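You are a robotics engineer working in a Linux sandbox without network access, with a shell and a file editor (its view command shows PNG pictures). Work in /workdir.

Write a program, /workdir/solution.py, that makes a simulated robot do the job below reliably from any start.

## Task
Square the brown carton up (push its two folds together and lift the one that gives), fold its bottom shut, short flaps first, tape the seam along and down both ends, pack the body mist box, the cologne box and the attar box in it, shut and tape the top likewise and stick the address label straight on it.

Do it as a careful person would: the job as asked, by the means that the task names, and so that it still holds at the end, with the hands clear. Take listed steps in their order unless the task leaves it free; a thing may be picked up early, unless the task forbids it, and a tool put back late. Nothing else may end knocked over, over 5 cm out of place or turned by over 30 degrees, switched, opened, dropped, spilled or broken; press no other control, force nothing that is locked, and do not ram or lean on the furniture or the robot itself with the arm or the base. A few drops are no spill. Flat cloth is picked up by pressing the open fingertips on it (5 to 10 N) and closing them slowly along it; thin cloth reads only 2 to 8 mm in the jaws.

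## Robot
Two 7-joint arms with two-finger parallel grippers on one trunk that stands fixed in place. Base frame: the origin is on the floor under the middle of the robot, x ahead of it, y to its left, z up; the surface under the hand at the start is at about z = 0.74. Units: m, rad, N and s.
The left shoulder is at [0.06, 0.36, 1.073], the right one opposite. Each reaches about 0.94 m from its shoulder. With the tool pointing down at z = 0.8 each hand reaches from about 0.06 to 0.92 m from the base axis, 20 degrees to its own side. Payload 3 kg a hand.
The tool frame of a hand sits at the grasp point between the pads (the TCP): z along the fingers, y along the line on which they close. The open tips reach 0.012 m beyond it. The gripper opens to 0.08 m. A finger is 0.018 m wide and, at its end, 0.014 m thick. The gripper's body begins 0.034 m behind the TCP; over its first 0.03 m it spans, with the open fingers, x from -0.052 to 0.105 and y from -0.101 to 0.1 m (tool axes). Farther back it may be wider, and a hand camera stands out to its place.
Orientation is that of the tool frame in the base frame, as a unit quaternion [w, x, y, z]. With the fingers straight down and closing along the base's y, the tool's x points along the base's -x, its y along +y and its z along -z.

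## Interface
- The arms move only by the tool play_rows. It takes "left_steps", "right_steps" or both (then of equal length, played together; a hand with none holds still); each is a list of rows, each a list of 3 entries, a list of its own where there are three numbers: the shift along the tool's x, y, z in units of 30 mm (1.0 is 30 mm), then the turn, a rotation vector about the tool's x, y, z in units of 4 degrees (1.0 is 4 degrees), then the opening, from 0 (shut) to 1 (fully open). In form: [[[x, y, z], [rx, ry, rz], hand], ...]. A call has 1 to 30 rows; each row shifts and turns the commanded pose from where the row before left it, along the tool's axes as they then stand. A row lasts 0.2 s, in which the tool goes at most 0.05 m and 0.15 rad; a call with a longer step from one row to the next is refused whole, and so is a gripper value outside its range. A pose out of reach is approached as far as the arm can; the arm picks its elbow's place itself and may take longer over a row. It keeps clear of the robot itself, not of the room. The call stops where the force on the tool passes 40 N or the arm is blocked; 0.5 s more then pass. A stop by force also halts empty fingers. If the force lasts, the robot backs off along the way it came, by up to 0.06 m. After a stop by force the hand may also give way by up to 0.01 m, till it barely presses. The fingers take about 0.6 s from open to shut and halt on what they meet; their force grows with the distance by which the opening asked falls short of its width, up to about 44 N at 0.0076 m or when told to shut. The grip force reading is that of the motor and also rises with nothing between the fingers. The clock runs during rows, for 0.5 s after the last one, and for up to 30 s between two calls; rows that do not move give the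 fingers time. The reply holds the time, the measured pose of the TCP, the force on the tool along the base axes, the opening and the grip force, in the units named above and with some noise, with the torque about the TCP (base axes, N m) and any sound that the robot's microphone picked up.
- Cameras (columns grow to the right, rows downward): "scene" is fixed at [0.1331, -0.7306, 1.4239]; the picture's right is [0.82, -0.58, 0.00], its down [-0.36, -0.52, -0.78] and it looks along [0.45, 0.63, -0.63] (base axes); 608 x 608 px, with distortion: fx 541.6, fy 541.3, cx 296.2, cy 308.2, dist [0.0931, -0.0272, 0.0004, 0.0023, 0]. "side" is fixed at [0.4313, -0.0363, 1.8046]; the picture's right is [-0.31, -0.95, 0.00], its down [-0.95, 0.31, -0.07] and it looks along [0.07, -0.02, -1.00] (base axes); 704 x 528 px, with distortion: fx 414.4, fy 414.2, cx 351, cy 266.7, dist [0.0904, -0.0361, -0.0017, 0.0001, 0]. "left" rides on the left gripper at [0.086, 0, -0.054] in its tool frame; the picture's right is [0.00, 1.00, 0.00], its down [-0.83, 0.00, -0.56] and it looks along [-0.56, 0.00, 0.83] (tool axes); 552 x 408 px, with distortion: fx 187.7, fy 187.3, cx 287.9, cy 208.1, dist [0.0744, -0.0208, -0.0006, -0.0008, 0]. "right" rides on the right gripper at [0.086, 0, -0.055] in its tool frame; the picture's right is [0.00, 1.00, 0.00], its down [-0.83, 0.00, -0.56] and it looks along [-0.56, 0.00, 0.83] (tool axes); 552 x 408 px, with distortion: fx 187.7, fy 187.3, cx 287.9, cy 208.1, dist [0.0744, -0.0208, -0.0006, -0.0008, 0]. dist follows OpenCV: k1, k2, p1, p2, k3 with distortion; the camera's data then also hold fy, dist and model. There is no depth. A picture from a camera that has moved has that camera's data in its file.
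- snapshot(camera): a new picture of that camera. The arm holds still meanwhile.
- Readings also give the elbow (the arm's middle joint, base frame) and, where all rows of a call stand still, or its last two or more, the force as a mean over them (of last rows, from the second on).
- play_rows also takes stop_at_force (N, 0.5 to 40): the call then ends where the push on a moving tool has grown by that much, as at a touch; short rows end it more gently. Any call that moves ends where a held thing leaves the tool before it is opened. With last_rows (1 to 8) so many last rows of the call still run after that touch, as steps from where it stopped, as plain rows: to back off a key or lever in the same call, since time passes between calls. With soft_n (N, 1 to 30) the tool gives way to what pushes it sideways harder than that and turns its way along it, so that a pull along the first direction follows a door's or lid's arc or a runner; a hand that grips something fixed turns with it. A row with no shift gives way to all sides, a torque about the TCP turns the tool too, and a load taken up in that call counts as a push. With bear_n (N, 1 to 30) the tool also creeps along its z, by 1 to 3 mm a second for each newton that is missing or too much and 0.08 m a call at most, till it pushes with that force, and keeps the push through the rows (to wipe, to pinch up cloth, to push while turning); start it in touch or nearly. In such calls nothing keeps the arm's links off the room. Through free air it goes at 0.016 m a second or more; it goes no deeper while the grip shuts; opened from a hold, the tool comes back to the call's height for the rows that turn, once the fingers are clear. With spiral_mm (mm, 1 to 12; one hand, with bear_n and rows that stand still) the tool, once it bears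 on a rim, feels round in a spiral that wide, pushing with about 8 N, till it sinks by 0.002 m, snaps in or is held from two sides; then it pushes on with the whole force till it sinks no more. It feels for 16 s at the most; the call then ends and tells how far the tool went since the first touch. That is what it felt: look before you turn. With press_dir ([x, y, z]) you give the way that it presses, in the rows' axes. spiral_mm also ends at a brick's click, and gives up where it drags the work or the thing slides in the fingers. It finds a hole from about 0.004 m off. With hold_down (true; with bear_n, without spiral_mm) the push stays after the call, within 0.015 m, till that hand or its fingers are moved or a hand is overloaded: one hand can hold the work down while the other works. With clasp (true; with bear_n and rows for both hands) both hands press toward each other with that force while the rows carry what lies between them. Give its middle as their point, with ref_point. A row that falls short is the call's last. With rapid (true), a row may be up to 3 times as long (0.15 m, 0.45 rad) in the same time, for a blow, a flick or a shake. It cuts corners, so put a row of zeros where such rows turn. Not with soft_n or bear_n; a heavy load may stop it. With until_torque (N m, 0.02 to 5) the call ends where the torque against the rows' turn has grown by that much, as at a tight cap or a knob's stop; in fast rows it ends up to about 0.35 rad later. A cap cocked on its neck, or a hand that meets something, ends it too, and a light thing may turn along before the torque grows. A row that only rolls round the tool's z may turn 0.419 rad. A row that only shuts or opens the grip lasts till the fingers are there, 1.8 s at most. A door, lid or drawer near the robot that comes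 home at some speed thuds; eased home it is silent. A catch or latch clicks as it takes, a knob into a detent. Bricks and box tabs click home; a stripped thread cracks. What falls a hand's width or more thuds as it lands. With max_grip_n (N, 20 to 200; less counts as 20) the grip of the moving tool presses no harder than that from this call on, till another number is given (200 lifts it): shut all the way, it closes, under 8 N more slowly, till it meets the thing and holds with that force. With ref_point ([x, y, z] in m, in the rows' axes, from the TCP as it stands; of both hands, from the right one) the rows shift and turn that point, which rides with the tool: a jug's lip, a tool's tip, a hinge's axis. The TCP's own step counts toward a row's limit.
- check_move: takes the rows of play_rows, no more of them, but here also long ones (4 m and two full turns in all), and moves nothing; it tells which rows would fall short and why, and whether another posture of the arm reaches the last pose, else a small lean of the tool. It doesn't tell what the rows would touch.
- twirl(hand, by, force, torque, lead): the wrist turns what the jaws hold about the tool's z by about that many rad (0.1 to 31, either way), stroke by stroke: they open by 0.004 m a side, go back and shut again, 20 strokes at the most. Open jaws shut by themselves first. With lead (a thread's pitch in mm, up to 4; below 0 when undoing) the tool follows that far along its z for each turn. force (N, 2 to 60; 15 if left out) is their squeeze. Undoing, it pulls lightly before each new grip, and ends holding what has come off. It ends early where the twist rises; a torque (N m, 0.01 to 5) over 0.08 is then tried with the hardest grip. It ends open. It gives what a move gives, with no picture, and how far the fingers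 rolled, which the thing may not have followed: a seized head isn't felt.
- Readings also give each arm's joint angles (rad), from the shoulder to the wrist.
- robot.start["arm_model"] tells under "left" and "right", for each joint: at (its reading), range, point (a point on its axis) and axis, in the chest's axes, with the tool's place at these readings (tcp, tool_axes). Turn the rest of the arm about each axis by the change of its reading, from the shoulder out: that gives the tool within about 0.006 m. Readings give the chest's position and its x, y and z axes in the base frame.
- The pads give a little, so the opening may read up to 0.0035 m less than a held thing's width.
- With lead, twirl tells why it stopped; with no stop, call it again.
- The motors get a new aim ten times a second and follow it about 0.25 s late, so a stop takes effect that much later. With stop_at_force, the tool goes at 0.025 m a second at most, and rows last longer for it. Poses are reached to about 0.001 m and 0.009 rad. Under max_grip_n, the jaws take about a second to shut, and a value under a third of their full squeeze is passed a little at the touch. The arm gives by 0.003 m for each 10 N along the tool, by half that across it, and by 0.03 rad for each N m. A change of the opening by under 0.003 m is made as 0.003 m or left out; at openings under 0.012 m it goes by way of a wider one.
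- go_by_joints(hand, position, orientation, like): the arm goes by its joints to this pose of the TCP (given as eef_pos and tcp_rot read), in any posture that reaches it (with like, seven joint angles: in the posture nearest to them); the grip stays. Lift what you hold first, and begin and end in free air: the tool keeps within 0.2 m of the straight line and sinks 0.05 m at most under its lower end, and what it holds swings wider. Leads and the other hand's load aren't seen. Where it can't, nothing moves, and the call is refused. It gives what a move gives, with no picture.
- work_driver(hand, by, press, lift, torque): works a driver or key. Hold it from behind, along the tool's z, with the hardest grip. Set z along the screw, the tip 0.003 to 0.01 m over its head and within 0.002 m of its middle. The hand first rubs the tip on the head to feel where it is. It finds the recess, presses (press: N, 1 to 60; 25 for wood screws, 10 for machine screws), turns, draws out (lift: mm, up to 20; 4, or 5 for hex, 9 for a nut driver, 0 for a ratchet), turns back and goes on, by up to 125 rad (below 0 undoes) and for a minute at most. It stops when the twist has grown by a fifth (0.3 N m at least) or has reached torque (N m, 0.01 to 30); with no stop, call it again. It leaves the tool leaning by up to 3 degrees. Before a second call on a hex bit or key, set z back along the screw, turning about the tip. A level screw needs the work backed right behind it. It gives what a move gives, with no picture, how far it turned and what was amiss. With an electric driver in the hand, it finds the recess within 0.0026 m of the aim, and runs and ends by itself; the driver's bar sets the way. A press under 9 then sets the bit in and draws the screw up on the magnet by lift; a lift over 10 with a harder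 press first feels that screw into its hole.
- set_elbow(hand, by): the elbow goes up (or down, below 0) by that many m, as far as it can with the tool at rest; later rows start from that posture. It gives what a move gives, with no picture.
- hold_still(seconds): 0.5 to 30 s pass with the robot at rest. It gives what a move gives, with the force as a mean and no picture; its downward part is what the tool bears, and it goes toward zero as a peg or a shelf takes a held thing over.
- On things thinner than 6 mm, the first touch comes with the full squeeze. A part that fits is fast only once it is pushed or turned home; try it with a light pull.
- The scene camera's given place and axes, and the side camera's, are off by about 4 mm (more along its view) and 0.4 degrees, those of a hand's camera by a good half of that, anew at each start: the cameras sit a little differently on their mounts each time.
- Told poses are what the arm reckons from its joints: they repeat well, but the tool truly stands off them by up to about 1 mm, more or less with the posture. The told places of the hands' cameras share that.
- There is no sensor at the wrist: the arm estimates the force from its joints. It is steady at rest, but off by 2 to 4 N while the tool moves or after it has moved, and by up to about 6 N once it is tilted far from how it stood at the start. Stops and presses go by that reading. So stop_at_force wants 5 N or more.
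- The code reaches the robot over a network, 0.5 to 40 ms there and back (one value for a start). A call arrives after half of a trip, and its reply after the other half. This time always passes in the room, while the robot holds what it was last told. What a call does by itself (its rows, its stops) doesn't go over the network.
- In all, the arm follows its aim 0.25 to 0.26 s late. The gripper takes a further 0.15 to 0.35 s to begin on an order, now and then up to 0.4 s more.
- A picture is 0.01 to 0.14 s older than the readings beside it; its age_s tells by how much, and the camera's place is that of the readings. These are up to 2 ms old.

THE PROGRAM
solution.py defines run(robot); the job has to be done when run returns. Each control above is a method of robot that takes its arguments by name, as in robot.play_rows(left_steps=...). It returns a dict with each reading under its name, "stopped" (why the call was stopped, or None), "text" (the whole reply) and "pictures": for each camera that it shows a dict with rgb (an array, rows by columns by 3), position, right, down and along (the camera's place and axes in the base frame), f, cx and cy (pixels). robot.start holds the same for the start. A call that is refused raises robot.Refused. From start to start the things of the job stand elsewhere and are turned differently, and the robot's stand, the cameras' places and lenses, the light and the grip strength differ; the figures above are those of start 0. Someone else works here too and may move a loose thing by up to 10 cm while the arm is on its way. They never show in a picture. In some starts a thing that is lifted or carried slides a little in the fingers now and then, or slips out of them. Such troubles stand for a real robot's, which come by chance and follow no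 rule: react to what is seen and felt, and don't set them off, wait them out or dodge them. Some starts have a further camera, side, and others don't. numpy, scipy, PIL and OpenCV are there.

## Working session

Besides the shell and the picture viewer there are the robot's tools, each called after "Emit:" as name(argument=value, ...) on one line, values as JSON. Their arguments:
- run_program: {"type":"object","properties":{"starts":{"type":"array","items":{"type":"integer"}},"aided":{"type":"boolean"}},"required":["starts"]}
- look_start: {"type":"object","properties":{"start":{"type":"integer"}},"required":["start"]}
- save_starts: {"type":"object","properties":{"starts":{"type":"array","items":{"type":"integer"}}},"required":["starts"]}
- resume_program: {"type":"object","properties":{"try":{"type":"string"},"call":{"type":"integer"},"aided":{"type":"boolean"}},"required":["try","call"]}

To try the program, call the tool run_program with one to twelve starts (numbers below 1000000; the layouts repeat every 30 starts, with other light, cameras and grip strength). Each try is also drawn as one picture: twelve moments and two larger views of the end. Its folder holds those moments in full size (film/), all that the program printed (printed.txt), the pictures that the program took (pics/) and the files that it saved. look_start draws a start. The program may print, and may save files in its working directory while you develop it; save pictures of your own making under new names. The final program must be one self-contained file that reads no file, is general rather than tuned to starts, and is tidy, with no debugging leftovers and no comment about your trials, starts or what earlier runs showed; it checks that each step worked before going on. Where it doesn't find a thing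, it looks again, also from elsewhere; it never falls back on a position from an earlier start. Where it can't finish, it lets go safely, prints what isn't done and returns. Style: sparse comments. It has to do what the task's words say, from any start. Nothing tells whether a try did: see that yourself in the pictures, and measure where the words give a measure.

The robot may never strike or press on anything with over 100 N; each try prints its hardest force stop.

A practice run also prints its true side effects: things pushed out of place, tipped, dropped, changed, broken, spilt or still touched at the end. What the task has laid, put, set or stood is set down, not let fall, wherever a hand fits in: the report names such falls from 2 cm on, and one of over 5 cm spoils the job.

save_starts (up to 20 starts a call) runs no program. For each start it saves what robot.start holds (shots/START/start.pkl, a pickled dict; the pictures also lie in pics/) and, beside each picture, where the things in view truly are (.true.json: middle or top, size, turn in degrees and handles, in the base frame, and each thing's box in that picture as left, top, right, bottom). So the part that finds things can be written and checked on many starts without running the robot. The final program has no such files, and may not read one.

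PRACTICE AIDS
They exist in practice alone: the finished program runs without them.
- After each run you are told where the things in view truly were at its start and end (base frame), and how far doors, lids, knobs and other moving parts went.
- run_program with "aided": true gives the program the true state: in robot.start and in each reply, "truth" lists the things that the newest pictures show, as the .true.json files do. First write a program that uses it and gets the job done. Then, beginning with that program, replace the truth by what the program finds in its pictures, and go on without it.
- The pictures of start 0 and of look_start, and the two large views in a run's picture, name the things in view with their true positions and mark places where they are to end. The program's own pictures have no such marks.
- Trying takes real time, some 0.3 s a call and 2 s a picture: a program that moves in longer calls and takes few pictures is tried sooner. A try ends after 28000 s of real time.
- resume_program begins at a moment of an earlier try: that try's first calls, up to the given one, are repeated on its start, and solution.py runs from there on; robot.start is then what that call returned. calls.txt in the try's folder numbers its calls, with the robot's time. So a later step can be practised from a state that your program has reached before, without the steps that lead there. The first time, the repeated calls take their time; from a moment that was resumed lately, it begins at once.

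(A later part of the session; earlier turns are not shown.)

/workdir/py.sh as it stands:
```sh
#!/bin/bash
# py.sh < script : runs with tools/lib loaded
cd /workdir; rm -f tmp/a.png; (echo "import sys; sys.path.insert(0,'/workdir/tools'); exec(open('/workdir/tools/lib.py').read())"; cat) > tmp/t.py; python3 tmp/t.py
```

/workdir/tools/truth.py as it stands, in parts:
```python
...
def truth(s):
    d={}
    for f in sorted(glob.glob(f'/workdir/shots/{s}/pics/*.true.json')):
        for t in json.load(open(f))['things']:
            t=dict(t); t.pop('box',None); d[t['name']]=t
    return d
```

```bash
cd /workdir && cat src/d_cam.py src/e_poses.py src/dev.py src/x1.py tools/*.py
```

```text
# ---------------------------------------------------------------- cameras

CAMERA_IN_TOOL = pose((0.086, 0, -0.054), axes((-0.562, 0, 0.827), Y))


class Picture:
    def __init__(self, data):
        self.rgb = np.asarray(data["rgb"])
        self.at = np.asarray(data["position"], float)
        self.axes = np.column_stack([data["right"], data["down"], data["along"]]).astype(float)
        self.k = np.array([[data["f"], 0, data["cx"]], [0, data.get("fy", data["f"]), data["cy"]], [0, 0, 1.0]])
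        self.dist = np.asarray(data.get("dist", np.zeros(5)), float)

    def project(self, points):
        """Pixels of points, and whether they lie in the picture."""
        q = (np.asarray(points, float) - self.at) @ self.axes
        depth = np.maximum(q[..., 2], 1e-4)
        x, y = q[..., 0] / depth, q[..., 1] / depth
        r2 = np.minimum(x * x + y * y, 9.0)
        k1, k2, p1, p2, k3 = self.dist
        gain = 1 + r2 * (k1 + r2 * (k2 + r2 * k3))
        u = self.k[0, 0] * (x * gain + 2 * p1 * x * y + p2 * (r2 + 2 * x * x)) + self.k[0, 2]
        v = self.k[1, 1] * (y * gain + p1 * (r2 + 2 * y * y) + 2 * p2 * x * y) + self.k[1, 2]
        rising = 1 + r2 * (3 * k1 + r2 * (5 * k2 + r2 * 7 * k3)) > 0.2
        rows, cols = self.rgb.shape[:2]
        inside = (q[..., 2] > 0.01) & rising & (r2 < 9) & (u >= 0) & (u <= cols - 1) & (v >= 0) & (v <= rows - 1)
        return np.stack([u, v], -1), inside

    def rays(self, pixels):
        criteria = (cv2.TERM_CRITERIA_COUNT, 30, 0)
        n = cv2.undistortPointsIter(np.asarray(pixels, float).reshape(-1, 1, 2), self.k, self.dist, None, None, criteria)
        return np.column_stack([n[:, 0], np.ones(len(n))]) @ self.axes.T

    def on_plane(self, pixels, frame):
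        """Where the pixels' rays meet the x-y plane of a frame, in that frame."""
        start, way = apply(inv(frame), self.at), self.rays(pixels) @ frame[:3, :3]
        return (start - way * (start[2] / way[:, 2:]))[:, :2]

    def sample(self, points, image=None):
        image = self.rgb if image is None else image
        pixels, inside = self.project(points)
        grid = np.where(inside[..., None], pixels, -9).astype(np.float32)
        values = cv2.remap(image, grid.reshape(-1, grid.shape[-2], 2), None, cv2.INTER_LINEAR)
        return values.reshape(inside.shape + image.shape[2:]), inside

    def plan(self, frame, xs, ys, image=None):
        """The picture as seen on the x-y plane of a frame: columns along xs, rows along ys."""
        gx, gy = np.meshgrid(xs, ys)
        return self.sample(apply(frame, np.stack([gx, gy, 0 * gx], -1)), image)


def viewing(eye, target, fingers):
    """The tool pose whose camera looks from eye at target, with the fingers on the given side."""
    along = unit(np.subtract(target, eye))
    return pose(eye, axes(along, np.cross(fingers, along))) @ inv(CAMERA_IN_TOOL)


# ---------------------------------------------------------------- the things, and how the hands meet them
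# The standing carton's frame has x along the seam, toward where the tape ends, and lies at the height of its rim.

TABLE = 0.74
CARD, FLAP = 0.0035, 0.0705
INNER = vec(0.1, 0.07, 0)
OUTER = INNER + CARD
UPENDED, UPRIGHT = TABLE + 0.168, TABLE + 0.1
SHUT = 0.0055
TIP = 0.012
BOX = vec(0.05, 0.026, 0.018)
LABEL = vec(0.038, 0.04, 0)
FEEDER_TOP = TABLE + 0.075
ROLLER = vec(0.1363, -0.0485, 0.029)
GUN_GRIP = pose((-0.04, -0.0175, 0.029), down(0))
GUN_SHAPE = np.vstack([balls(np.linspace((-0.14, -0.0175, 0.029), (-0.03, -0.0175, 0.029), 6), 0.017),
                       balls([(0.0365 + 0.03 * cos(a), 0.0075 + 0.03 * sin(a), 0.029) for a in range(0, 360, 45)], 0.032),
                       balls(np.linspace((0.02, -0.04, 0.029), (0.13, -0.04, 0.029), 4), 0.029)])


def inward(out, tilt):
    return -Z * cos(tilt) - out * sin(tilt)


def on_flap(out, angle, along, off=0.0):
    """A point on the flap at the side `out`, folded in by that angle, `off` its inner face."""
    hinge = out * INNER + Z * CARD * abs(out[1])
    return hinge + (Z * cos(angle) - out * sin(angle)) * along + (out * cos(angle) + Z * sin(angle)) * off


def tips_at(point, out, tilt):
    return pose(point, axes(inward(out, tilt), out * cos(tilt) - Z * sin(tilt))) @ shift(z=-TIP)


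def corners_at(point, out, tilt):
    """The leading corners of both fingertips at a point."""
    return tips_at(point, out, tilt) @ shift(0.009 if tilt <= 90 else -0.009)


def pushing(out, inside, height, opening):
    """The back of one finger on a short flap, the other finger outside the wall."""
    return pose(out * (INNER[0] - inside + opening / 2 + 0.014) + Z * (height + TIP), axes(-Z, np.cross(Z, out)))


def on_edge(out, angle):
    return tips_at(on_flap(out, angle, FLAP, CARD), out, np.interp(angle, (-40, 0, 90), (50, 42, 22)))


def splaying(out, angle):
    tilt = np.interp(angle, (-100, -50, 16), (-15, 0, 30 if out[1] else 10))
    return tips_at(on_flap(out, angle, 0.058, -0.009 * abs(cos(angle + tilt))), out, tilt)


ON_SHORT_FLAPS = pose((0, -0.035, 0.0075), axes(-Z, -Y))
ON_SEAM = pose((0.03, 0, SHUT + 0.0023), axes(-Z, X - Y)) @ turn(Y, -15) @ shift(z=-TIP)
BESIDE_SEAM = tips_at(vec(-0.02, -0.045, SHUT + 0.0045), -Y, 30)


def rolling(along, height, facing, slope, depth):
    """The hand with the gun, whose roller is pressed `depth` into a point of the seam's plane."""
    centre = vec(along, 0, SHUT + height) + vec(cos(facing), 0, sin(facing)) * (depth - 0.014)
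    return pose(centre, axes(Y, vec(cos(slope), 0, sin(slope)))) @ pose(-ROLLER) @ GUN_GRIP


# ---- DEV
import time as _time, pickle as _pickle
np.set_printoptions(precision=4, suppress=True, linewidth=200)
_LOG = open("log.txt", "w")
_REC = open("rec.pkl", "wb"); _T0 = _time.time()
def log(*a):
    print(*a, file=_LOG); _LOG.flush()
class Spy:
    def __init__(s, robot):
        s._r = robot; s.start = robot.start; s.Refused = robot.Refused; s.n = 0; s.truth = {}; s.fresh=set(); s.take(robot.start); s.k = 0; s.brief()
    def take(s, r):
        if r.get("truth"):
            s.fresh=set()
            for t in r["truth"]:
                s.truth[t["name"].replace("brown carton ", "")] = t; s.fresh.add(t["name"].replace("brown carton ", ""))
    def __getattr__(s, name):
        f = getattr(s._r, name)
        def g(**kw):
            s.n += 1
            try:
                r = f(**kw)
            except s.Refused as e:
                log(f"#{s.n} {name} REFUSED {e}"); raise
            s.take(r)
            if "clock" in r:
                _pickle.dump((name, kw, {k: v for k, v in r.items() if k != "pictures"}), _REC); _REC.flush()
                extra = [l for l in r["text"].split("\n") if not l.startswith(("left_", "right_", "chest", "clock", "left joints", "right joints", "stops so far"))]
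                extra = [e[:110] for e in extra]
                hs = [h for h in (L, R) if h + "_steps" in kw or kw.get("hand") == h] or [L, R]
                log(f"#{s.n} t={r['clock']}", *[f"{h[0].upper()}{r[h+'_eef_pos']} F{r[h+'_wrist_force']} w{r[h+'_grip_width']}".replace(", ", ",") for h in hs], *extra, s.brief())
            return r
        return g
    seen = {}
    def brief(s):
        out = []
        for n in sorted(s.fresh, key=lambda n: n.split()[1:2] + [n]):
            t = s.truth[n]
            if "now" in t: k, v = "".join(w[0] for w in n.split()[:2]), f"{abs(t['now']) if t['now']==0 else t['now']:.0f}"
            else: k, v = n.replace("brown ", "").replace("red tape ", "").replace("address ", "")[:6], f"{t.get('centre', t.get('top'))}y{t.get('yaw'):.0f}t{t.get('tilt')}".replace(" ", "")
            if k in ("bw", "lw", "inside"):
                if k == "inside" or "right wall" in s.fresh: continue
                k, v = "rw", (v if k == "lw" else str(180 - int(v)))
            if n in ("label feeder", "carton leaflet"): k = n[-6:]
            if k in s.seen and s.seen[k] != v: out.append(f"{k}={v}")
            s.seen[k] = v
        return "| " + " ".join(out) if out else ""
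    tag = ""
    def snapshot(s, camera):
        r = s.__getattr__("snapshot")(camera=camera); p = dict(r["pictures"][camera]); s.k += 1
        name = f"d{s.k:03d}_{s.tag}_{camera}"
        cv2.imwrite(name + ".png", p.pop("rgb")[:, :, ::-1]); p["truth"] = dict(s.truth); p["fresh"] = set(s.fresh); p["call"] = s.n
        _pickle.dump(p, open(name + ".pkl", "wb")); log("pic", s.k, s.tag, camera, s.brief())
        return r

_MODEL = {'left': {'at': [0.16179, 0.18134, 0.08465, 1.92492, -0.0178, 1.03568, 0.25395], 'range': [[-2.86234, 2.86234], [-1.72788, 1.72788], [-2.86234, 2.86234], [0.10472, 3.03687], [-2.86234, 2.86234], [-0.57596, 3.12414], [-3.64774, 2.07694]], 'point': [[0.06, 0.36, 0.0], [0.06, 0.36, 0.0], [0.1162, 0.3508, 0.3108], [0.1949, 0.3309, 0.296], [0.5557, 0.2387, 0.1713], [0.5557, 0.2387, 0.1713], [0.641, 0.2166, 0.0643]], 'axis': [[0.0, 0.0, -1.0], [0.1611, 0.9869, 0.0], [-0.1779, 0.029, -0.9836], [0.2425, 0.97, -0.0152], [-0.8328, 0.2162, 0.5096], [0.2513, 0.9679, 0.0001], [-0.0003, 0.0, 1.0]], 'slides': [False, False, False, False, False, False, False], 'tcp': [0.641, 0.2166, -0.0357], 'tool_axes': [[-1.0, 0.0002, -0.0003], [0.0002, 1.0, 0.0], [0.0003, 0.0, -1.0]]}, 'right': {'at': [0.0932, 0.1323, 0.04625, 2.08567, -0.00768, 0.9245, 0.14329], 'range': [[-2.86234, 2.86234], [-1.72788, 1.72788], [-2.86234, 2.86234], [0.10472, 3.03687], [-2.86234, 2.86234], [-0.57596, 3.12414], [-3.64774, 2.07694]], 'point': [[0.06, -0.36, 0.0], [0.06, -0.36, 0.0], [0.1015, -0.3561, 0.3132], [0.1825, -0.3447, 0.3024], [0.535, -0.2944, 0.1367], [0.535, -0.2944, 0.1367], [0.6221, -0.2818, 0.0296]], 'axis': [[0.0, 0.0, 1.0], [-0.093, 0.9957, 0.0], [0.1314, 0.0123, 0.9913], [-0.1385, 0.9903, 0.0061], [0.7897, 0.1141, -0.6028], [-0.1431, 0.9897, -0.0001], [-0.0007, -0.0002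, -1.0]], 'slides': [False, False, False, False, False, False, False], 'tcp': [0.622, -0.2819, -0.0704], 'tool_axes': [[-1.0, -0.0003, 0.0007], [-0.0003, 1.0, -0.0002], [-0.0007, -0.0002, -1.0]]}}
def run(robot):
    robot=Spy(robot); a=Arms(robot)
    def pics(tag,*hs):
        robot.tag=tag
        for h in hs: robot.snapshot(camera=h)
    def T(n): t=robot.truth[n]; return flat_pose(*t['centre'],t['yaw'])
    for x in (0.42,0.6):
        a.travel(*[viewing((x,y,1.2),(x+0.12,y*0.9,TABLE),X) for y in (0.2,-0.36)]); pics('survey',L,R)
    C=T('brown carton')@shift(0.07)
    a.travel(*[viewing(C[:3,3]+(-0.04,y,0.36),C[:3,3]+(0.03,0.2*y,0),X) for y in (0.16,-0.16)]); pics('flat',L,R)
    G=T('red tape gun'); G[2,3]=TABLE
    for i,n in enumerate(('body mist box','cologne box','attar box')):
        B=T(n); yaw=wrap(yaw_of(B)+90+50,180)-50
        a.travel(pose(B[:3,3]+Z*0.14,down(yaw))@shift(0.035),above(G@GUN_GRIP,0.16)); pics('box',L)
        if i==0: pics('gun',R)
    a.move(above(a.aim[L],0.15),above(a.aim[R],0.12))
    a.travel(pose((0.45,0.3,1.1),down(-40)),T('address label')@pose((0.02,-0.03,0.13),axes(-Z,-Y))); pics('label',R)
# kinematic dry run: exec'd after lib
from scipy.spatial import cKDTree
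import truth as _truth
def _grid(xs,ys,zs): return np.array(np.meshgrid(xs,ys,zs)).reshape(3,-1).T
def _sph(p,r): p=np.atleast_2d(p); return np.column_stack([p,np.full(len(p),r)])
_HAND={'body':np.vstack([_sph(_grid([-.01,.01],np.linspace(-.09,.09,19),[-.044]),.01),_sph(_grid([-.004,.004],np.linspace(-.081,.081,11),[-.06,-.075,-.09]),.02)]),
 'rear':_sph(_grid([-.03,-.046],[-.016,0,.016],[-.051,-.063,-.076]),.006),
 'cam':np.vstack([_sph((.096,0,-.068),.02),_sph(np.linspace((.033,0,-.093),(.083,0,-.074),7),.005)]),
 'neck':np.vstack([_sph(np.linspace((0,0,-.14),(0,0,-.215),5),.047),_sph([(-.042,.042,-.128),(-.042,-.042,-.128)],.026)])}
_GUN=np.vstack([_sph(np.linspace((-.14,-.0175,.029),(-.03,-.0175,.029),8),.015),
  _sph(np.array([(.0365+.045*math.cos(t),.0075+.045*math.sin(t),z) for t in np.linspace(0,6.28,20) for z in (.01,.029,.048)]),.01),
  _sph(np.array([(x,-.0505,z) for x in (.1415,.12,.1,.08,.06,.04,0.02) for z in (.01,.029,.048)]),.01),_sph([(.13,-.026,z) for z in (.002,.029,.056)],.002)])
def box_dist(S,F,half):
    q=np.abs(apply(inv(F),S[:,:3]))-half
    return (np.linalg.norm(np.maximum(q,0),axis=1)+np.minimum(q.max(1),0)-S[:,3]).min()
class Dry:
    class Refused(Exception): pass
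    def __init__(s,n,state=None,verbose=True):
        st=pickle.load(open(f'/workdir/shots/{n}/start.pkl','rb')); s.st=st; s.verbose=verbose
        s.ch={h:Chain(st['arm_model'][h],vec(*st['chest position'])) for h in (L,R)}
        state=state or st
        s.q={h:np.array(state[h+'_joint angles']) for h in (L,R)}; s.w={h:state[h+'_grip_width'] for h in (L,R)}
        s.T={h:pose(state[h+'_eef_pos'],Rotation.from_quat(np.roll(state[h+'_tcp_rot'],-1)).as_matrix()) for h in (L,R)}
        s.things=_truth.truth(n); s.things.update({t['name']:t for t in state.get('truth',[])})
        s.boxes={}; s.gun=None; s.n=0; s.clock=0; s.worst={}; s.tag=''
        for k in ('label feeder','red tape gun'):
            t=s.things[k]; s.boxes[k.split()[-1]]=(flat_pose(*t['centre'],t['yaw']),np.array(t['size'])/2)
        t=s.things['carton leaflet']; F=flat_pose(*t['centre'],t['yaw'])
        s.boxes['leaflet']=(F@turn(X,-36),vec(.21,.003,.164)); s.boxes['pole']=(shift(-0.168,0,1.3),vec(.03,.03,.6)); s.boxes['table']=(shift(.7,0,.64),vec(.8,1,.1))
        s.start=dict(st); s.start.update(state); s.start.update(s.reply())
        for h in (L,R): s.start[h+'_finger_force']=state[h+'_finger_force']
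    def parts(s,h):
        t,p,ax=s.ch[h].forward(s.q[h]); T=s.T[h]; mv=lambda S,T=T: np.column_stack([apply(T,S[:,:3]),S[:,3]])
        out={k:mv(v) for k,v in _HAND.items()}; y=s.w[h]/2+.007
        out['finger']=mv(_sph(_grid([-.002,.002],[-y,y],[.005,-.005,-.015,-.025]),.007))
        e=p[4]+ax[4]*np.dot(p[3]-p[4],ax[4])
        out['wrist']=np.vstack([_sph([p[5],p[5]+.06*ax[5],p[5]-.06*ax[5]],.055)])
        out['fore']=np.vstack([_sph(np.linspace(e,p[5],8),.06),_sph([p[3]+.05*ax[3],p[3]-.05*ax[3]],.065)])
        out['base']=np.vstack([_sph(np.linspace(p[1],p[2],6),.065),_sph([p[1]+.06*ax[1],p[1]-.06*ax[1]],.065),_sph(np.linspace(p[1],p[1]-.33*Z,7),.07)])
        if h==R and s.gun is not None: out['GUN']=mv(_GUN,T@s.gun)
        return out
    def check(s,w,moving):
        P={h:s.parts(h) for h in (L,R)}
        def note(k,d):
            if d<w.get(k,9): w[k]=d
        for h in moving:
            m=np.minimum(s.q[h]-s.ch[h].low,s.ch[h].high-s.q[h]); note(f'{h[0]}.q{m.argmin()+1}',m.min()/5)
            for k,S in P[h].items():
                if k=='base': continue
                for b,(F,half) in s.boxes.items():
                    if not(k=='finger' and b.startswith('carton')): note(f'{h[0]}.{k}-{b}',box_dist(S,F,half))
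                for k2,S2 in list(P[L if h==R else R].items())+([('own',P[h]['base'])] if k!='fore' else []):
                    d=np.linalg.norm(S[:,None,:3]-S2[None,:,:3],axis=2)-S[:,3:]-S2[:,3]; note(f'{h[0]}.{k}-{k2}',d.min())
    def reply(s,stopped=None):
        r={'clock':round(s.clock,1),'stopped':stopped,'text':'','pictures':{},'truth':list(s.things.values())}
        for h in (L,R):
            r.update({h+'_eef_pos':s.T[h][:3,3].round(5).tolist(),h+'_tcp_rot':np.roll(Rotation.from_matrix(s.T[h][:3,:3]).as_quat(),1).tolist(),h+'_wrist_force':[0,0,0],h+'_wrist_torque':[0,0,0],h+'_grip_width':s.w[h],h+'_finger_force':0,h+'_joint angles':s.q[h].tolist()})
        return r
    def report(s,w,extra=''):
        s.n+=1; bad={k:d for k,d in w.items() if d<0.025}
        for k,d in bad.items(): s.worst[(s.tag,k)]=min(d,s.worst.get((s.tag,k),9))
        if s.verbose and (bad or extra): print(f'#{s.n}',s.tag,extra,*[f'{k}={d*5:.2f}' if '.q' in k else f'{k}={d*1000:.0f}' for k,d in sorted(bad.items(),key=lambda e:e[1])[:6]])
    def play_rows(s,**kw):
        hs=[h for h in (L,R) if h+'_steps' in kw]; w={}; extra=''; n=len(kw[hs[0]+'_steps']); acc=0
        for i in range(n):
            for h in hs:
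                r=kw[h+'_steps'][i]; T=s.T[h]@pose(np.array(r[0])*0.03,Rotation.from_rotvec(np.radians(np.array(r[1])*4)).as_matrix()); s.w[h]=r[2]*0.08
                g=gap(T,s.T[h]); acc+=g[0]+g[1]*0.2
                if g[0]>0.05 or g[1]>0.15: extra+=' TOO LONG'
                q=s.ch[h].follow(T,s.q[h],steps=60); s.T[h]=T
                if q is None: w[h[0]+'.REACH']=-1
                else: s.q[h]=q
            if acc>0.015 or i==n-1: s.check(w,hs); acc=0
        s.clock+=0.2*n+0.5; s.report(w,extra); return s.reply()
    def go_by_joints(s,hand,position,orientation,like):
        s.T[hand]=pose(position,Rotation.from_quat(np.roll(orientation,-1)).as_matrix()); s.q[hand]=s.ch[hand].follow(s.T[hand],like); s.n+=1; return s.reply()
    def hold_still(s,seconds): s.clock+=seconds; s.n+=1; return s.reply()
    def snapshot(s,camera): s.n+=1; return {'pictures':{camera:s.st['pictures'][camera]},'truth':list(s.things.values())}
def recs(run):
    f=open(glob.glob(f'/workdir/runs/{run:03d}_*/rec.pkl')[0],'rb'); out=[]
    try:
        while 1: out.append(pickle.load(f))
    except EOFError: return out
def state_at(run,call):
    d=glob.glob(f'/workdir/runs/{run:03d}_*')[0]; t=float(open(d+'/calls.txt').read().split('\n')[call-1].split()[1])
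    rs=[r[2] for r in recs(run) if r[2]['clock']<=t+0.11]; st=dict(rs[-1]); th={}
    for r in rs: th.update({t['name']:t for t in r.get('truth',[])})
    st['truth']=list(th.values()); return int(d.split('start')[-1])%30,st
import glob,pickle,sys
sys.path.insert(0,'/workdir/tools')
from mont import mont
exec(''.join(open(f).read() for f in sorted(glob.glob('/workdir/src/[a-w]_*.py'))))
np.set_printoptions(precision=4,suppress=True,linewidth=200)
def lastrun(): return sorted(glob.glob('/workdir/runs/*'))[-1]
def dpic(k,run=None):
    run=lastrun() if run is None else glob.glob(f'/workdir/runs/{run:03d}_*')[0]
    return Picture(pickle.load(open(glob.glob(f'{run}/d{k:02d}_*.pkl')[0],'rb')))
def gridplan(p,F,x0,x1,y0,y1,res,step):
    xs=np.arange(x0,x1,res); ys=np.arange(y1,y0,-res)
    im=np.ascontiguousarray(p.plan(F,xs,ys)[0][:,:,::-1]); im=(255*(im/255.)**0.65).astype(np.uint8)
    for x in np.arange(np.ceil(x0/step)*step,x1,step):
        for y in np.arange(np.ceil(y0/step)*step,y1,step):
            cv2.circle(im,(int(round((x-x0)/res)),int(round((y1-y)/res))),1,(0,255,0),-1)
            cv2.putText(im,f'{y*1000:.0f}',(0,int((y1-y)/res)+4),0,0.4,(255,255,255),1)
        cv2.putText(im,f'{x*1000:.0f}',(int((x-x0)/res)-10,im.shape[0]-3),0,0.4,(255,255,255),1)
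    return im
import cv2,numpy as np,sys
def mont(ims,cols,out,scale=1.0,labels=None):
    ims=[cv2.imread(i) if isinstance(i,str) else i for i in ims]
    ims=[np.zeros((10,10,3),np.uint8) if i is None else i for i in ims]
    ims=[cv2.resize(i,None,fx=scale,fy=scale,interpolation=cv2.INTER_AREA if scale<1 else cv2.INTER_CUBIC) for i in ims]
    h=max(i.shape[0] for i in ims); w=max(i.shape[1] for i in ims)
    rows=(len(ims)+cols-1)//cols
    M=np.zeros((rows*h,cols*w,3),np.uint8)
    for k,i in enumerate(ims):
        r,c=divmod(k,cols); M[r*h:r*h+i.shape[0],c*w:c*w+i.shape[1]]=i
        if labels: cv2.putText(M,str(labels[k]),(c*w+4,r*h+18),0,0.6,(0,255,255),2)
    cv2.imwrite(out,M)
if __name__=='__main__':
    out,cols,scale=sys.argv[1],int(sys.argv[2]),float(sys.argv[3])
    fs=sys.argv[4:]
    mont(fs,cols,out,scale,[f.split('/')[-1][:-4] for f in fs])
import json,glob
def truth(s):
    d={}
    for f in sorted(glob.glob(f'/workdir/shots/{s}/pics/*.true.json')):
        for t in json.load(open(f))['things']:
            t=dict(t); t.pop('box',None); d[t['name']]=t
    return d
```

```bash
cd /workdir && cat old/src/x_steps.py old/src/x_pack.py old/src/x_label.py; ls runs | tail -8; ls runs/034_start4; nproc; free -g
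```

```text
sin=lambda d: math.sin(rad(d)); cos=lambda d: math.cos(rad(d))
def diag(t): return math.sqrt(0.2**2+0.14**2+2*0.2*0.14*cos(t))
def tip(sign,tl,off=0.009): return pose((0,0,0),axes([sign*sin(tl),0,-cos(tl)],[-sign*cos(tl),0,-sin(tl)]))@shift(off,0,-0.012)
TL=90
def erect(robot,a,C,P):
    lp=lambda x,z,tl=8: C@shift(x,0,z)@tip(1,tl)
    rp=lambda x,z,tl=20: C@shift(x,0,z)@tip(-1,tl)
    a.travel(lp(-0.11,0.15),rp(0.25,0.15),grip={L:0.05,R:0.05})
    a.move(lp(-0.11,0.02),rp(0.25,0.02),speed=0.1)
    a.move(lp(-0.11,0.0035),rp(0.25,0.0085),speed=0.02,rest=2)
    a.move(lp(-0.096,0.0035),rp(0.235,0.0085),speed=0.02,rest=2)
    a.move(None,[rp(0.1+0.135*cos(t),0.004+0.14*sin(t)) for t in (5,10,15,20,25)],speed=0.04,rest=2)
    A=apply(C,(-0.096,0,0.0035)); B=apply(C,(0.1+0.135*cos(25),0,0.004+0.14*sin(25)))
    sl=deg(math.asin(unit(B-A)[2]))
    D0=pose((A+B)/2,C[:3,:3]@rot(Y,-sl))
    def both(D,t,tl=TL,tr=TL,off=0.009,ex=0): return D@shift(-diag(t)/2-ex)@tip(1,tl,off),D@shift(diag(t)/2+ex)@tip(-1,tr,off)
    D1=flat_pose(*P,0.74+0.22,-90)
    st=[both(blend(D0,D1,min(1,1.5*f)),25+65*f,(8-sl)*(1-f)+TL*f,(20+sl)*(1-f)+TL*f) for f in np.linspace(0,1,13)[1:]]
    a.move(*zip(*st),speed=0.08,spin=0.5,rest=2)
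    a.move(*both(D1,134),speed=0.05,rest=2)
    a.move(*zip(*[both(D1@turn(X,-r),134) for r in range(10,91,10)]),speed=0.08,spin=0.5,rest=2)
    D2=flat_pose(*P,0.74+0.1225,-90)@turn(X,-90)
    a.move(*both(D2,134),speed=0.04,rest=2)
    a.move(*both(D2,60),speed=0.04,rest=2)
    a.move(*[shift(z=0.16)@t for t in both(D2,60,ex=0.02)])
def Ktrue(robot):
    t=robot.truth; robot.snapshot(camera='side'); robot.snapshot(camera='scene'); log(robot.brief())
    c=t['inside']; K=flat_pose(*c['top'][:2],0.74,wrap(c['yaw']+120,180)-120)
    if DRY: DRY.boxes['carton']=(K@shift(z=0.0875),vec(.1035,.0735,.0875))
    return K
def pusher(K,out,dist,z,u,w,cam,tilt=0,op=0.08):
    out=np.asarray(out,float); r=axes(-Z*cos(tilt)-out*sin(tilt),cam); sg=-np.sign(r[:,1]@out)
    return K@pose(out*(dist-u)+Z*(z+w),r)@shift(0,-sg*(op/2+0.014),-0.012)
def must(r):
    if r: raise Failed(r)
def ik(h,T):
    lean,yaw=lean_and_yaw(T,SIDE[h]*-50); q=EASY.copy(); t0=_CH[h].forward(q)[0]; l0,y0=lean_and_yaw(t0,SIDE[h]*-50)
    for f in (0.25,0.5,0.75,1):
        q2=_CH[h].follow(pose(t0[:3,3]+(T[:3,3]-t0[:3,3])*f,leaning(*(l0+(lean-l0)*f),y0+(yaw-y0)*f)),q,0.5,25)
        if q2 is not None: q=q2
    return q2
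def jump(a,h,T):
    q=ik(h,T); x,y,z,w=Rotation.from_matrix(T[:3,:3]).as_quat(); log('ik',q)
    a.last=a.robot.go_by_joints(hand=h,position=T[:3,3].tolist(),orientation=[w,x,y,z],like=q.tolist()); a.aim[h]=T; post(a,h)
def side(K,out,dist,z,tilt,along=0):
    out=np.asarray(out,float)
    return K@pose(out*dist+Z*z+X*along,axes(-Z*cos(tilt)-out*sin(tilt),out))@shift(0.009,0,-0.012)
def Gtrue(robot):
    g=robot.truth['red tape gun']; return flat_pose(*g['centre'][:2],0.74,g['yaw'])
def onflap(K,out,al,rho,tilt,lift=0,along=0,H=0.1715):
    out=np.asarray(out,float); n=out*cos(al)+Z*sin(al); d=-out*sin(al)+Z*cos(al)
    e=out*0.070+Z*H+d*rho+n*(0.0035+lift+0.009*abs(cos(al+tilt)))+X*along
    return K@pose(e,axes(-Z*cos(tilt)-out*sin(tilt),out))@shift(0,0,-0.012)
ROLLER=vec(0.1363,-0.0485,0.029); GRASP=pose((-0.04,-0.0175,0.029),down(0))
DRY=None
def gunpose(c,s,ga):
    s=np.asarray(s,float); return pose(c,axes(np.cross(Z,s),s*cos(ga)+Z*sin(ga)))@pose(-ROLLER)@GRASP
def arms(robot):
    a=Arms(robot)
    for h in (L,R):
        if robot.start[h+'_finger_force']>30: a.opening[h]=0.0
    return a
def onedge(K,out,al,tilt,back=0,H=0.1715):
    out=np.asarray(out,float); n=out*cos(al)+Z*sin(al); d=-out*sin(al)+Z*cos(al)
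    e=out*0.070+Z*H+d*0.0705+n*0.0035+back*(out*cos(15)+Z*sin(15))
    return K@pose(e,axes(-Z*cos(tilt)-out*sin(tilt),out))@shift(0,0,-0.012)
def roll_on(K,H,u,w,na,ga,F,v=0):
    # surface point (u,w), inward normal angle na, gun angle ga, force F (negative: gap in mm)
    lever=0.179*sin(ga+10-na); d=0.014-(F*(0.00022+0.03*lever**2) if F>0 else F*0.001)
    return gunpose(apply(K,(u-d*cos(na),v,H+w-d*sin(na))),K[:3,0],ga)
def flip(robot,a,K,o=0.036):
    be=optimize.brentq(lambda b:(0.1035-o/2*sin(b))/cos(b)-(0.0735-o/2*cos(b))/sin(b),10,50); d=(0.1035-o/2*sin(be))/cos(be)
    ang=min((yaw_of(K)+s*be+k for s in(1,-1) for k in (0,180,-180)),key=lambda x:abs(x+90)); log('flip',be,d,ang)
    D=lambda z,sp=0: flat_pose(*K[:2,3],0.74+z,ang)@turn(X,-sp)
    both=lambda D,ex,tl,off: (D@shift(-d-ex,0,off)@tip(1,tl,off),D@shift(d+ex,0,off)@tip(-1,tl,off))
    z=0.117
    must(a.travel(*both(D(0.31),0.03,76,0.009),grip={L:o,R:o}))
    must(a.move(*both(D(z),0.03,76,0.009),speed=0.12))
    must(a.move(*both(D(z),0.006,76,0.009),speed=0.05,rest=2)); robot.pic('pre','scene')
    if DRY: DRY.boxes.pop('carton')
    must(a.move(*both(D(z),-0.003,76,0.009),speed=0.01,rest=3))
    must(a.move(*both(D(0.16),-0.003,76,0.009),speed=0.06,rest=2))
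    must(a.move(*both(D(0.23),-0.003,90,0.009),speed=0.06,rest=2))
    must(a.move(*zip(*[both(D(0.23,s),-0.003,90,0) for s in range(20,181,20)]),spin=0.6,rest=2)); robot.pic('flipped','scene')
    must(a.move(*both(D(0.09,180),-0.003,104,-0.009),speed=0.08,rest=2))
    must(a.move(*both(D(0.176-z,180),-0.003,104,-0.009),speed=0.02,rest=2)); post(a); robot.pic('down','scene')
    if DRY: DRY.boxes['carton']=(flat_pose(*K[:2,3],0.74+0.0875,2*ang-yaw_of(K)),vec(.1035,.0735,.0875))
    must(a.move(*both(D(0.178-z,180),0.04,104,-0.009),speed=0.04))
    must(a.move(*both(D(0.28,180),0.06,104,-0.009)))
def hinge(out,top=True): return (0.1,0.1 if top else 0.168) if abs(out[0])>0.5 else (0.07,0.1035 if top else 0.1715)
def inflap(K,out,al,tilt,rho=0.058):
    out=np.asarray(out,float); n=out*cos(al)+Z*sin(al); d=-out*sin(al)+Z*cos(al); r,z=hinge(out)
    return K@pose(out*r+Z*z+d*rho-n*0.009*abs(cos(al+tilt)),axes(-Z*cos(tilt)-out*sin(tilt),out))@shift(0,0,-0.012)
def dry_open(K,s,l):
    if not DRY: return
    DRY.boxes.pop('carton',None)
    for i,out in enumerate((X,-X,Y,-Y)):
        r,z=hinge(out); F=K@pose(out*r+Z*z,axes(Z,out))
        DRY.boxes[f'wall{i}']=(F@shift(0.002,0,-0.05),vec(.002,0.17-r,.05)); DRY.boxes[f'cartonflap{i}']=(F@turn(Y,-(s if i<2 else l))@shift(0.002,0,0.035),vec(.002,0.17-r,.035))
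BOXGRIP=pose((0.035,0,0.016),axes(-Z,X))
def box_in(K,u,roll,pitch=27,v=0.028,gapz=0.002):
    B=pose((0,0,0),Rotation.from_rotvec(np.radians([-pitch,roll,0])).as_matrix()@axes(Z,-Y)); C=[(x,y,z) for x in(-.05,.05) for y in(-.026,.026) for z in(-.018,.018)]; c=apply(B,C); k=c[:,2].argmin()
    B=shift(u+C[k][1]-c[k,0],-v-(B@BOXGRIP)[1,3],0.008+gapz-c[k,2])@B
    c=apply(B,C); log('box',c.min(0),c.max(0),'low',c[k],'tcp',(B@BOXGRIP)[:3,3],'drop',B[2,3]-0.026)
    return K@B@BOXGRIP
def run(robot):
    robot=Spy(robot); a=arms(robot); K=flat_pose(0.393,-0.052,0.74,-64)
    jump(a,R,pose((0.5,-0.35,1.1),down(30)))
    must(a.travel(None,pose((0.70,-0.34,0.87),down(0)))); robot.pic('leaf','right')
    must(a.move(None,pose((0.6,-0.3,1.0),down(30))))
    pin=pose((0,-0.066,0.155),axes(-Z,X))
    must(a.travel(None,shift(z=0.08)@K@pin,grip={R:0.05})); must(a.move(None,K@pin,speed=0.1))
    a.grip(R,0,rows=7,max_grip_n=20)
    K2=flat_pose(0.36,0.0,0.74,-105)
    must(a.move(None,shift(z=0.09)@K@pin,speed=0.1,rest=2)); robot.pic('up','scene')
    must(a.move(None,[shift(z=0.09)@K2@pin,shift(z=0.02)@K2@pin],speed=0.1)); must(a.move(None,K2@pin,speed=0.03,rest=2))
    a.grip(R,0.04); must(a.move(None,shift(z=0.1)@K2@pin))
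    K=K2 if DRY else Ktrue(robot)
    for k,(out,most) in enumerate(((Y,80),(X,98))):
        dry_open(K,0,-45*k)
        S=lambda al,up=0: [shift(z=up)@inflap(K,o,al,(30,10)[k]*min(1,max(0,(al+50)/66))) for o in (-out,out)]
        must(a.travel(*S(16,0.07),grip={L:0.04,R:0.04})); must(a.move(*S(16),speed=0.1))
        for als in np.linspace(0,-most,9).reshape(3,3): must(a.move(*zip(*[S(al) for al in als]),speed=0.04,rest=2)); robot.snapshot(camera='scene')
        robot.pic('s','scene')
        must(a.move(*zip(*[S(al) for al in np.linspace(-most,-0.4*most,4)]),speed=0.06)); must(a.move(*S(-0.4*most,0.08)))
    robot.pic('s2','scene'); post(a)
    dry_open(K,-53,-43)
    must(a.travel(None,pose((0.5,-0.35,1.05),down(50))))
    for n,u,roll in (('body mist box',0.06,-18),('cologne box',-0.06,18),('attar box',0,0)):
        t=robot.truth[n] if n in robot.truth else {'centre':{'b':(.76,.1,.758),'c':(.76,.199,.758),'a':(.76,.3,.758)}[n[0]]}
        G=flat_pose(*t['centre'],180)@BOXGRIP
        must(a.travel(shift(z=0.2)@G,grip={L:0.075})); must(a.move(G,speed=0.12))
        if not DRY: K=Ktrue(robot); K=K@turn(Z,180) if abs(wrap(yaw_of(K)+110))>90 else K
        a.grip(L,0.04,rows=6,max_grip_n=20); must(a.move(shift(z=0.25)@G,rest=3))
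        T=box_in(K,u,roll,22 if roll else 27); must(a.travel(shift(z=0.18)@T)); must(a.move(shift(z=0.02)@T,speed=0.1)); must(a.move(T,speed=0.03,rest=2))
        robot.pic('in','scene'); a.grip(L,0.062); must(a.move(shift(z=0.18)@T))
    robot.pic('packed','left')
def run(robot):
    robot=Spy(robot); a=arms(robot); a.opening[R]=0; K=flat_pose(0.398,-0.051,0.74,-127); H=0.1755
    if DRY: DRY.boxes['carton']=(K@shift(z=0.0875),vec(.1035,.0735,.0875))
    t=16
    P=lambda z=0,b=0: K@pose((0.03,-0.008,H+z),axes((0,-cos(t),-sin(t)),X))@shift(z=-0.07-b)
    Q=lambda z,v=0.002: K@pose((0,v,H+z),axes(-Z*cos(25)+Y*sin(25),-Y))@shift(-0.009,0,-0.012)
    def lab():
        l=robot.truth['address label']; log('   label',(apply(inv(K),l['centre'])*1000).round(),l['yaw'],l['tilt'],l['foot_top_z'])
    must(a.move(shift(z=0.1)@a.aim[L],shift(z=0.1)@a.aim[R]))
    must(a.travel(Q(0.09,-0.02),P(0.06),grip={L:0.03}))
    for z in (0.02,0.008,0.003,0.0005): must(a.move(None,P(z),speed=0.03,rest=2)); robot.snapshot(camera='scene'); lab()
    post(a)
    must(a.move(Q(0.01),speed=0.06,rest=2)); robot.pic('a','left')
    must(a.move(Q(-0.002),speed=0.01,rest=3)); robot.pic('b','left'); lab()
    must(a.move(None,P(0.004),grip={R:0.008},rest=5)); lab()
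    must(a.move(None,P(0.002,0.012),speed=0.02,rest=2)); lab()
    must(a.move(None,P(0.002,0.04),speed=0.02,rest=2)); lab(); robot.pic('c','left')
    must(a.move(Q(0.07,0.03),P(0.05,0.08),speed=0.06,rest=2)); robot.pic('d','left','scene'); lab()
030_start12
031_start12
032_start12
033_start12
034_start17
034_start26
034_start4
034_start9
calls.txt
d001_survey_left.pkl
d001_survey_left.png
d002_survey_right.pkl
d002_survey_right.png
d003_survey_left.pkl
d003_survey_left.png
d004_survey_right.pkl
d004_survey_right.png
d005_flat_left.pkl
d005_flat_left.png
d006_flat_right.pkl
d006_flat_right.png
d007_box_left.pkl
d007_box_left.png
d008_gun_right.pkl
d008_gun_right.png
d009_box_left.pkl
d009_box_left.png
d010_box_left.pkl
d010_box_left.png
d011_label_right.pkl
d011_label_right.png
film
film.png
log.txt
pics
printed.txt
rec.pkl
solution.py
2
               total        used        free      shared  buff/cache   available
Mem:               3           0           3           0           0           3
Swap:              0           0           0
```

```bash
cd /workdir && cat old/src/d_kin.py; grep -n "def lean_and_yaw" -B3 -A12 old/src/a_base.py; cat old/src/b_arms.py | sed -n 40,84p; cat runs/030_start12/solution.py 2>/dev/null | tail -30
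```

```text
# ---------------------------------------------------------------- kinematics

EASY = vec(0.2, 0.0, 0.2, 2.2, 0.0, 1.2, -0.8)
EASE = vec(1, 1, 1, 0.5, 0.3, 0.5, 0.2)


class Chain:
    """One arm's joints, from the model that the robot tells."""

    def __init__(self, model, chest):
        self.at = np.array(model["at"])
        self.low, self.high = np.array(model["range"]).T
        self.points = np.array(model["point"]) + chest
        self.axes = np.array([unit(a) for a in model["axis"]])
        self.tool = pose(np.add(model["tcp"], chest), Rotation.from_matrix(np.array(model["tool_axes"]).T).as_matrix())

    def forward(self, joints):
        """The tool's pose, and each joint's point and axis."""
        turns = Rotation.from_rotvec(self.axes * (joints - self.at)[:, None]).as_matrix()
        r, p = np.eye(3), np.zeros(3)
        points, directions = np.empty((7, 3)), np.empty((7, 3))
        for i in range(7):
            points[i], directions[i] = r @ self.points[i] + p, r @ self.axes[i]
            r = r @ turns[i]
            p = points[i] - r @ self.points[i]
        return pose(p, r) @ self.tool, points, directions


    def follow(self, goal, joints, pull=0.0, steps=30):
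        """Joint angles for a pose, by least change; pull draws them toward a comfortable posture."""
        q = np.array(joints, float)
        for k in range(steps):
            t, points, directions = self.forward(q)
            error = np.append(goal[:3, 3] - t[:3, 3], t[:3, :3] @ turn_between(t, goal))
            size = np.linalg.norm(error)
            free = pull * (EASY - q) * EASE if k < steps - 5 else 0 * q
            if size < 1e-4 and not free.any():
                return q
            jacobian = np.vstack([np.cross(directions, t[:3, 3] - points).T, directions.T])
            inverse = jacobian.T @ np.linalg.inv(jacobian @ jacobian.T + 1e-5 * np.eye(6))
            step = inverse @ (error - jacobian @ free) + free
            q = np.clip(q + step / max(1.0, np.abs(step).max() / 0.4), self.low, self.high)
        return None

    def margin(self, joints):
        return np.minimum(joints - self.low, self.high - joints).min()
95-    return Rotation.from_rotvec(np.radians([about_x, about_y, 0])).as_matrix() @ down(yaw)
96-
97-
98:def lean_and_yaw(t, near):
99-    axis = np.cross(-Z, t[:3, 2])
100-    size = np.linalg.norm(axis)
101-    lean = axis[:2] / max(size, 1e-9) * deg(math.atan2(size, -t[2, 2]))
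102-    upright = (leaning(*lean, 0) @ down(0).T).T @ t[:3, :3]
103-    return lean, near + wrap(yaw_of(upright) + 180 - near)
                self.aim[hand], self.opening[hand] = at, opening
            self.last = self.robot.play_rows(**rows, **options)
            why = self.last["stopped"]
            if not why and any(d > 0.02 or a > 0.15 for d, a in (gap(self.aim[h], self.measured(h)) for h in steps)):
                why = "out of reach"
            if why:
                for hand in steps:
                    self.aim[hand] = self.measured(hand)
                return why
        return None

    def move(self, left=None, right=None, speed=0.22, spin=0.7, grip=None, rest=0, **options):
        """Goes through one pose or a list of poses with either hand or both in step."""
        paths = {h: [p] if isinstance(p, np.ndarray) else list(p)
                 for h, p in ((L, left), (R, right)) if p is not None}
        opening = {h: (grip or {}).get(h, self.opening[h] * 0.08) / 0.08 for h in paths}
        at = {h: self.aim[h] for h in paths}
        steps = {h: [] for h in paths}
        for k in range(max(map(len, paths.values()))):
            to = {h: p[min(k, len(p) - 1)] for h, p in paths.items()}
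            need = max(max(d / speed, a / spin) for d, a in (gap(at[h], to[h]) for h in paths))
            count = max(1, math.ceil(need / 0.2 - 1e-6))
            for h in paths:
                steps[h] += [(blend(at[h], to[h], (i + 1) / count), opening[h]) for i in range(count)]
            at = to
        for h in paths:
            steps[h] += steps[h][-1:] * rest
        return self.play(steps, **options)

    def travel(self, left=None, right=None, **options):
        """Like move, but turns each wrist the way round that keeps it within its range."""
        paths = {}
        for hand, goal in ((L, left), (R, right)):
            if goal is not None:
                at = self.aim[hand]
                lean, yaw = lean_and_yaw(at, SIDE[hand] * deg(self.joints(hand)[6]))
                to_lean, to_yaw = lean_and_yaw(goal, SIDE[hand] * -50)
                paths[hand] = at[:3, 3], goal[:3, 3], np.append(lean, yaw), np.append(to_lean, to_yaw)
        count = max(1, max(math.ceil(np.linalg.norm(b - a) / 30) for _, _, a, b in paths.values()))
        return self.move(**{hand: [pose(p + (q - p) * f, leaning(*(a + (b - a) * f))) for f in np.arange(1, count + 1) / count]
                            for hand, (p, q, a, b) in paths.items()}, **options)

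    def grip(self, hand, width, rows=4, **options):
        self.play({hand: [(self.aim[hand], width / 0.08)] * rows}, **options)
        return self.width(hand)
    must(a.move(*both(D(z),-0.003,76,0.009),speed=0.01,rest=3))
    must(a.move(*both(D(0.16),-0.003,76,0.009),speed=0.06,rest=2))
    must(a.move(*both(D(0.23),-0.003,90,0.009),speed=0.06,rest=2))
    must(a.move(*zip(*[both(D(0.23,s),-0.003,90,0) for s in range(20,181,20)]),spin=0.6,rest=2)); robot.pic('flipped','scene')
    must(a.move(*both(D(0.09,180),-0.003,104,-0.009),speed=0.08,rest=2))
    must(a.move(*both(D(0.176-z,180),-0.003,104,-0.009),speed=0.02,rest=2)); post(a); robot.pic('down','scene')
    if DRY: DRY.boxes['carton']=(flat_pose(*K[:2,3],0.74+0.0875,2*ang-yaw_of(K)),vec(.1035,.0735,.0875))
    must(a.move(*both(D(0.178-z,180),0.04,104,-0.009),speed=0.04))
    must(a.move(*both(D(0.28,180),0.06,104,-0.009)))
def run(robot):
    robot=Spy(robot); a=arms(robot); K=flat_pose(0.398,-0.051,0.74,-127)
    g=lambda *p,v=-0.011: roll_on(K,0.175,*p,v=v)
    if DRY: DRY.boxes.pop('gun')
    for u,w,na,f in ((0.1035,0,-90,7),(0.1035,0,-135,10),(0.1035,0,-180,14),(0.1035,-0.03,-180,14),(0.1035,-0.05,-180,14)): must(a.move(None,g(u,w,na,-142,f),speed=0.03,rest=2))
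    for ga,f in ((-136,14),(-132,12),(-130,12),(-128,10)):
        must(a.move(None,g(0.1035,-0.05,-180,ga,f),speed=0.03,spin=0.1,rest=2))
        if 'snap' in a.last['text']: break
    must(a.move(None,g(0.1035,-0.05,-180,ga,-40),speed=0.05,rest=2))
    a.aim[L]=a.measured(L)
    G=flat_pose(0.495,-0.5,0.74,-6)@GRASP
    must(a.move(shift(z=0.1)@a.aim[L],shift(z=0.05)@a.aim[R]))
    must(a.travel(pose((0.45,0.3,1.08),down(-50)),shift(z=0.12)@G))
    must(a.move(None,shift(z=0.02)@G,speed=0.1))
    a.move(None,shift(z=-0.004)@G,speed=0.02,stop_at_force=8)
    a.grip(R,0.06); must(a.move(None,shift(z=0.2)@G))
    must(a.travel(None,K@pose((0.11,0.01,0.21),axes(-Z,X))))
    robot.pic('leg','right')
    K=Ktrue(robot)
    flip(robot,a,K)
    must(a.travel(pose((0.45,0.25,1.05),down(-50)),pose((0.45,-0.3,1.05),down(50)))); post(a); robot.pic('end','scene','side')
```

```bash
cd /workdir && python3 tools/mont.py tmp/a.png 3 0.9 runs/034_start4/d00[1-8]*.png runs/034_start4/d011*.png; ./py.sh <<'E'
import truth
for s in range(30):
    t=truth.truth(s)
    f=lambda n: (f"({t[n]['centre'][0]:.2f},{t[n]['centre'][1]:.2f},{t[n]['yaw']:.0f})" if n in t else '-')
    print(s,*[k+f(n) for k,n in (('C','brown carton'),('G','red tape gun'),('F','label feeder'),('Lf','carton leaflet'),('','body mist box'),('','cologne box'),('','attar box'))])
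E
```

```text
0 C(0.50,-0.15,-76) G(0.47,-0.48,13) F(0.68,-0.08,-77) Lf- (0.41,0.09,-33) (0.67,0.14,-73) (0.53,0.05,152)
1 C(0.41,-0.25,-35) G(0.59,-0.63,-15) F(0.66,-0.00,-113) Lf- (0.38,-0.01,167) (0.50,-0.01,86) (0.36,0.16,63)
2 C(0.42,-0.19,-108) G- F(0.63,-0.01,-90) Lf- (0.28,0.06,-126) (0.48,0.13,-32) (0.58,0.12,5)
3 C(0.40,-0.14,-90) G- F(0.63,-0.01,-90) Lf(0.84,-0.33,-90) (0.29,0.04,-79) (0.56,0.11,125) (0.42,0.21,-43)
4 C(0.49,-0.21,-82) G- F(0.65,0.01,-112) Lf- (0.39,0.17,-53) (0.43,0.03,114) (0.60,0.15,-88)
5 C(0.41,-0.05,-93) G- F(0.60,0.07,-76) Lf(0.80,-0.12,-89) (0.34,0.32,100) (0.38,0.17,66) (0.60,0.27,-42)
6 C(0.49,-0.24,-90) G(0.55,-0.66,10) F(0.73,-0.11,-90) Lf- (0.56,-0.05,-161) (0.64,0.08,-140) (0.37,0.04,-153)
7 C(0.37,-0.23,-66) G(0.55,-0.64,15) F(0.64,-0.04,-88) Lf- (0.27,-0.05,-86) (0.40,0.02,-27) (0.44,0.18,-83)
8 C(0.49,-0.09,-90) G- F- Lf- (0.39,0.10,-72) (0.60,0.15,178) (0.45,0.23,-26)
9 C- G- F- Lf- (0.53,0.01,166) (0.73,0.09,-5) (0.53,0.22,161)
10 C(0.41,-0.16,-75) G(0.53,-0.57,-10) F(0.68,-0.07,-102) Lf- (0.41,-0.00,-92) (0.59,0.10,40) (0.43,0.11,-41)
11 C(0.42,-0.12,-95) G(0.50,-0.51,10) F(0.68,0.04,-90) Lf(0.89,-0.28,-90) (0.35,0.10,69) (0.52,0.06,87) (0.38,0.22,108)
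12 C(0.36,-0.12,-92) G(0.49,-0.50,-6) F(0.60,-0.08,-84) Lf(0.80,-0.26,-89) (0.31,0.09,-124) (0.47,0.12,-6) (0.60,0.21,97)
13 C(0.45,-0.11,-93) G- F- Lf- (0.37,0.10,26) (0.48,0.10,171) (0.41,0.23,61)
14 C(0.48,-0.08,-96) G- F- Lf- (0.33,0.15,177) (0.48,0.12,-125) (0.47,0.29,69)
15 C(0.41,-0.14,-108) G(0.49,-0.46,19) F(0.65,-0.00,-88) Lf(0.88,-0.30,-93) (0.32,0.15,-119) (0.44,0.12,179) (0.41,0.28,40)
16 C(0.43,-0.14,-70) G- F(0.69,-0.14,-113) Lf- (0.41,0.19,35) (0.57,0.05,125) (0.62,0.18,25)
17 C- G- F(0.62,-0.12,-72) Lf- (0.50,0.03,53) (0.40,0.03,-13) (0.43,0.24,57)
18 C(0.46,-0.15,-85) G(0.46,-0.49,0) F- Lf(0.75,-0.32,-83) (0.37,0.13,-145) (0.51,0.10,21) (0.32,0.29,-84)
19 C(0.42,-0.16,-92) G- F(0.59,0.01,-105) Lf- (0.38,0.17,-93) (0.42,0.06,131) (0.60,0.17,-103)
20 C(0.40,-0.18,-87) G- F(0.70,-0.18,-99) Lf- (0.38,0.01,175) (0.56,0.02,-87) (0.53,0.16,-67)
21 C(0.45,-0.16,-51) G- F(0.71,0.11,-53) Lf- (0.53,0.21,75) (0.55,0.05,-66) (0.41,0.20,153)
22 C(0.40,-0.10,-78) G(0.54,-0.48,2) F(0.68,0.03,-81) Lf(0.84,-0.29,-82) (0.45,0.16,-51) (0.59,0.18,-90) (0.31,0.08,-91)
23 C- G- F(0.67,0.05,-61) Lf- (0.34,0.11,32) (0.50,0.03,-38) (0.44,0.26,-176)
24 C(0.43,-0.18,-104) G- F(0.65,-0.07,-70) Lf- (0.35,0.04,-152) (0.57,0.08,153) (0.36,0.16,115)
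25 C(0.45,-0.10,-66) G- F(0.67,0.06,-50) Lf- (0.38,0.07,-92) (0.37,0.17,127) (0.50,0.19,-136)
26 C(0.66,-0.21,-102) G- F- Lf- (0.61,0.05,-56) (0.77,0.07,-84) (0.67,0.18,-170)
27 C(0.42,-0.18,-66) G- F(0.67,0.01,-118) Lf(0.87,-0.38,-86) (0.48,0.16,-20) (0.36,0.19,-170) (0.49,0.02,97)
28 C(0.58,-0.22,-106) G- F- Lf- (0.64,-0.03,97) (0.59,0.17,45) (0.46,0.04,43)
29 C(0.49,-0.19,-90) G- F(0.73,-0.06,-90) Lf- (0.43,-0.02,74) (0.57,-0.02,150) (0.44,0.15,40)
```

View /workdir/tmp/a.png

```text
The path /workdir/tmp/a.png does not exist. Please provide a valid path.
```

```bash
cd /workdir && python3 tools/mont.py tmp/a.png 3 0.9 runs/034_start4/d00[1-8]*.png runs/034_start4/d011*.png
```

```text
(no output)
```

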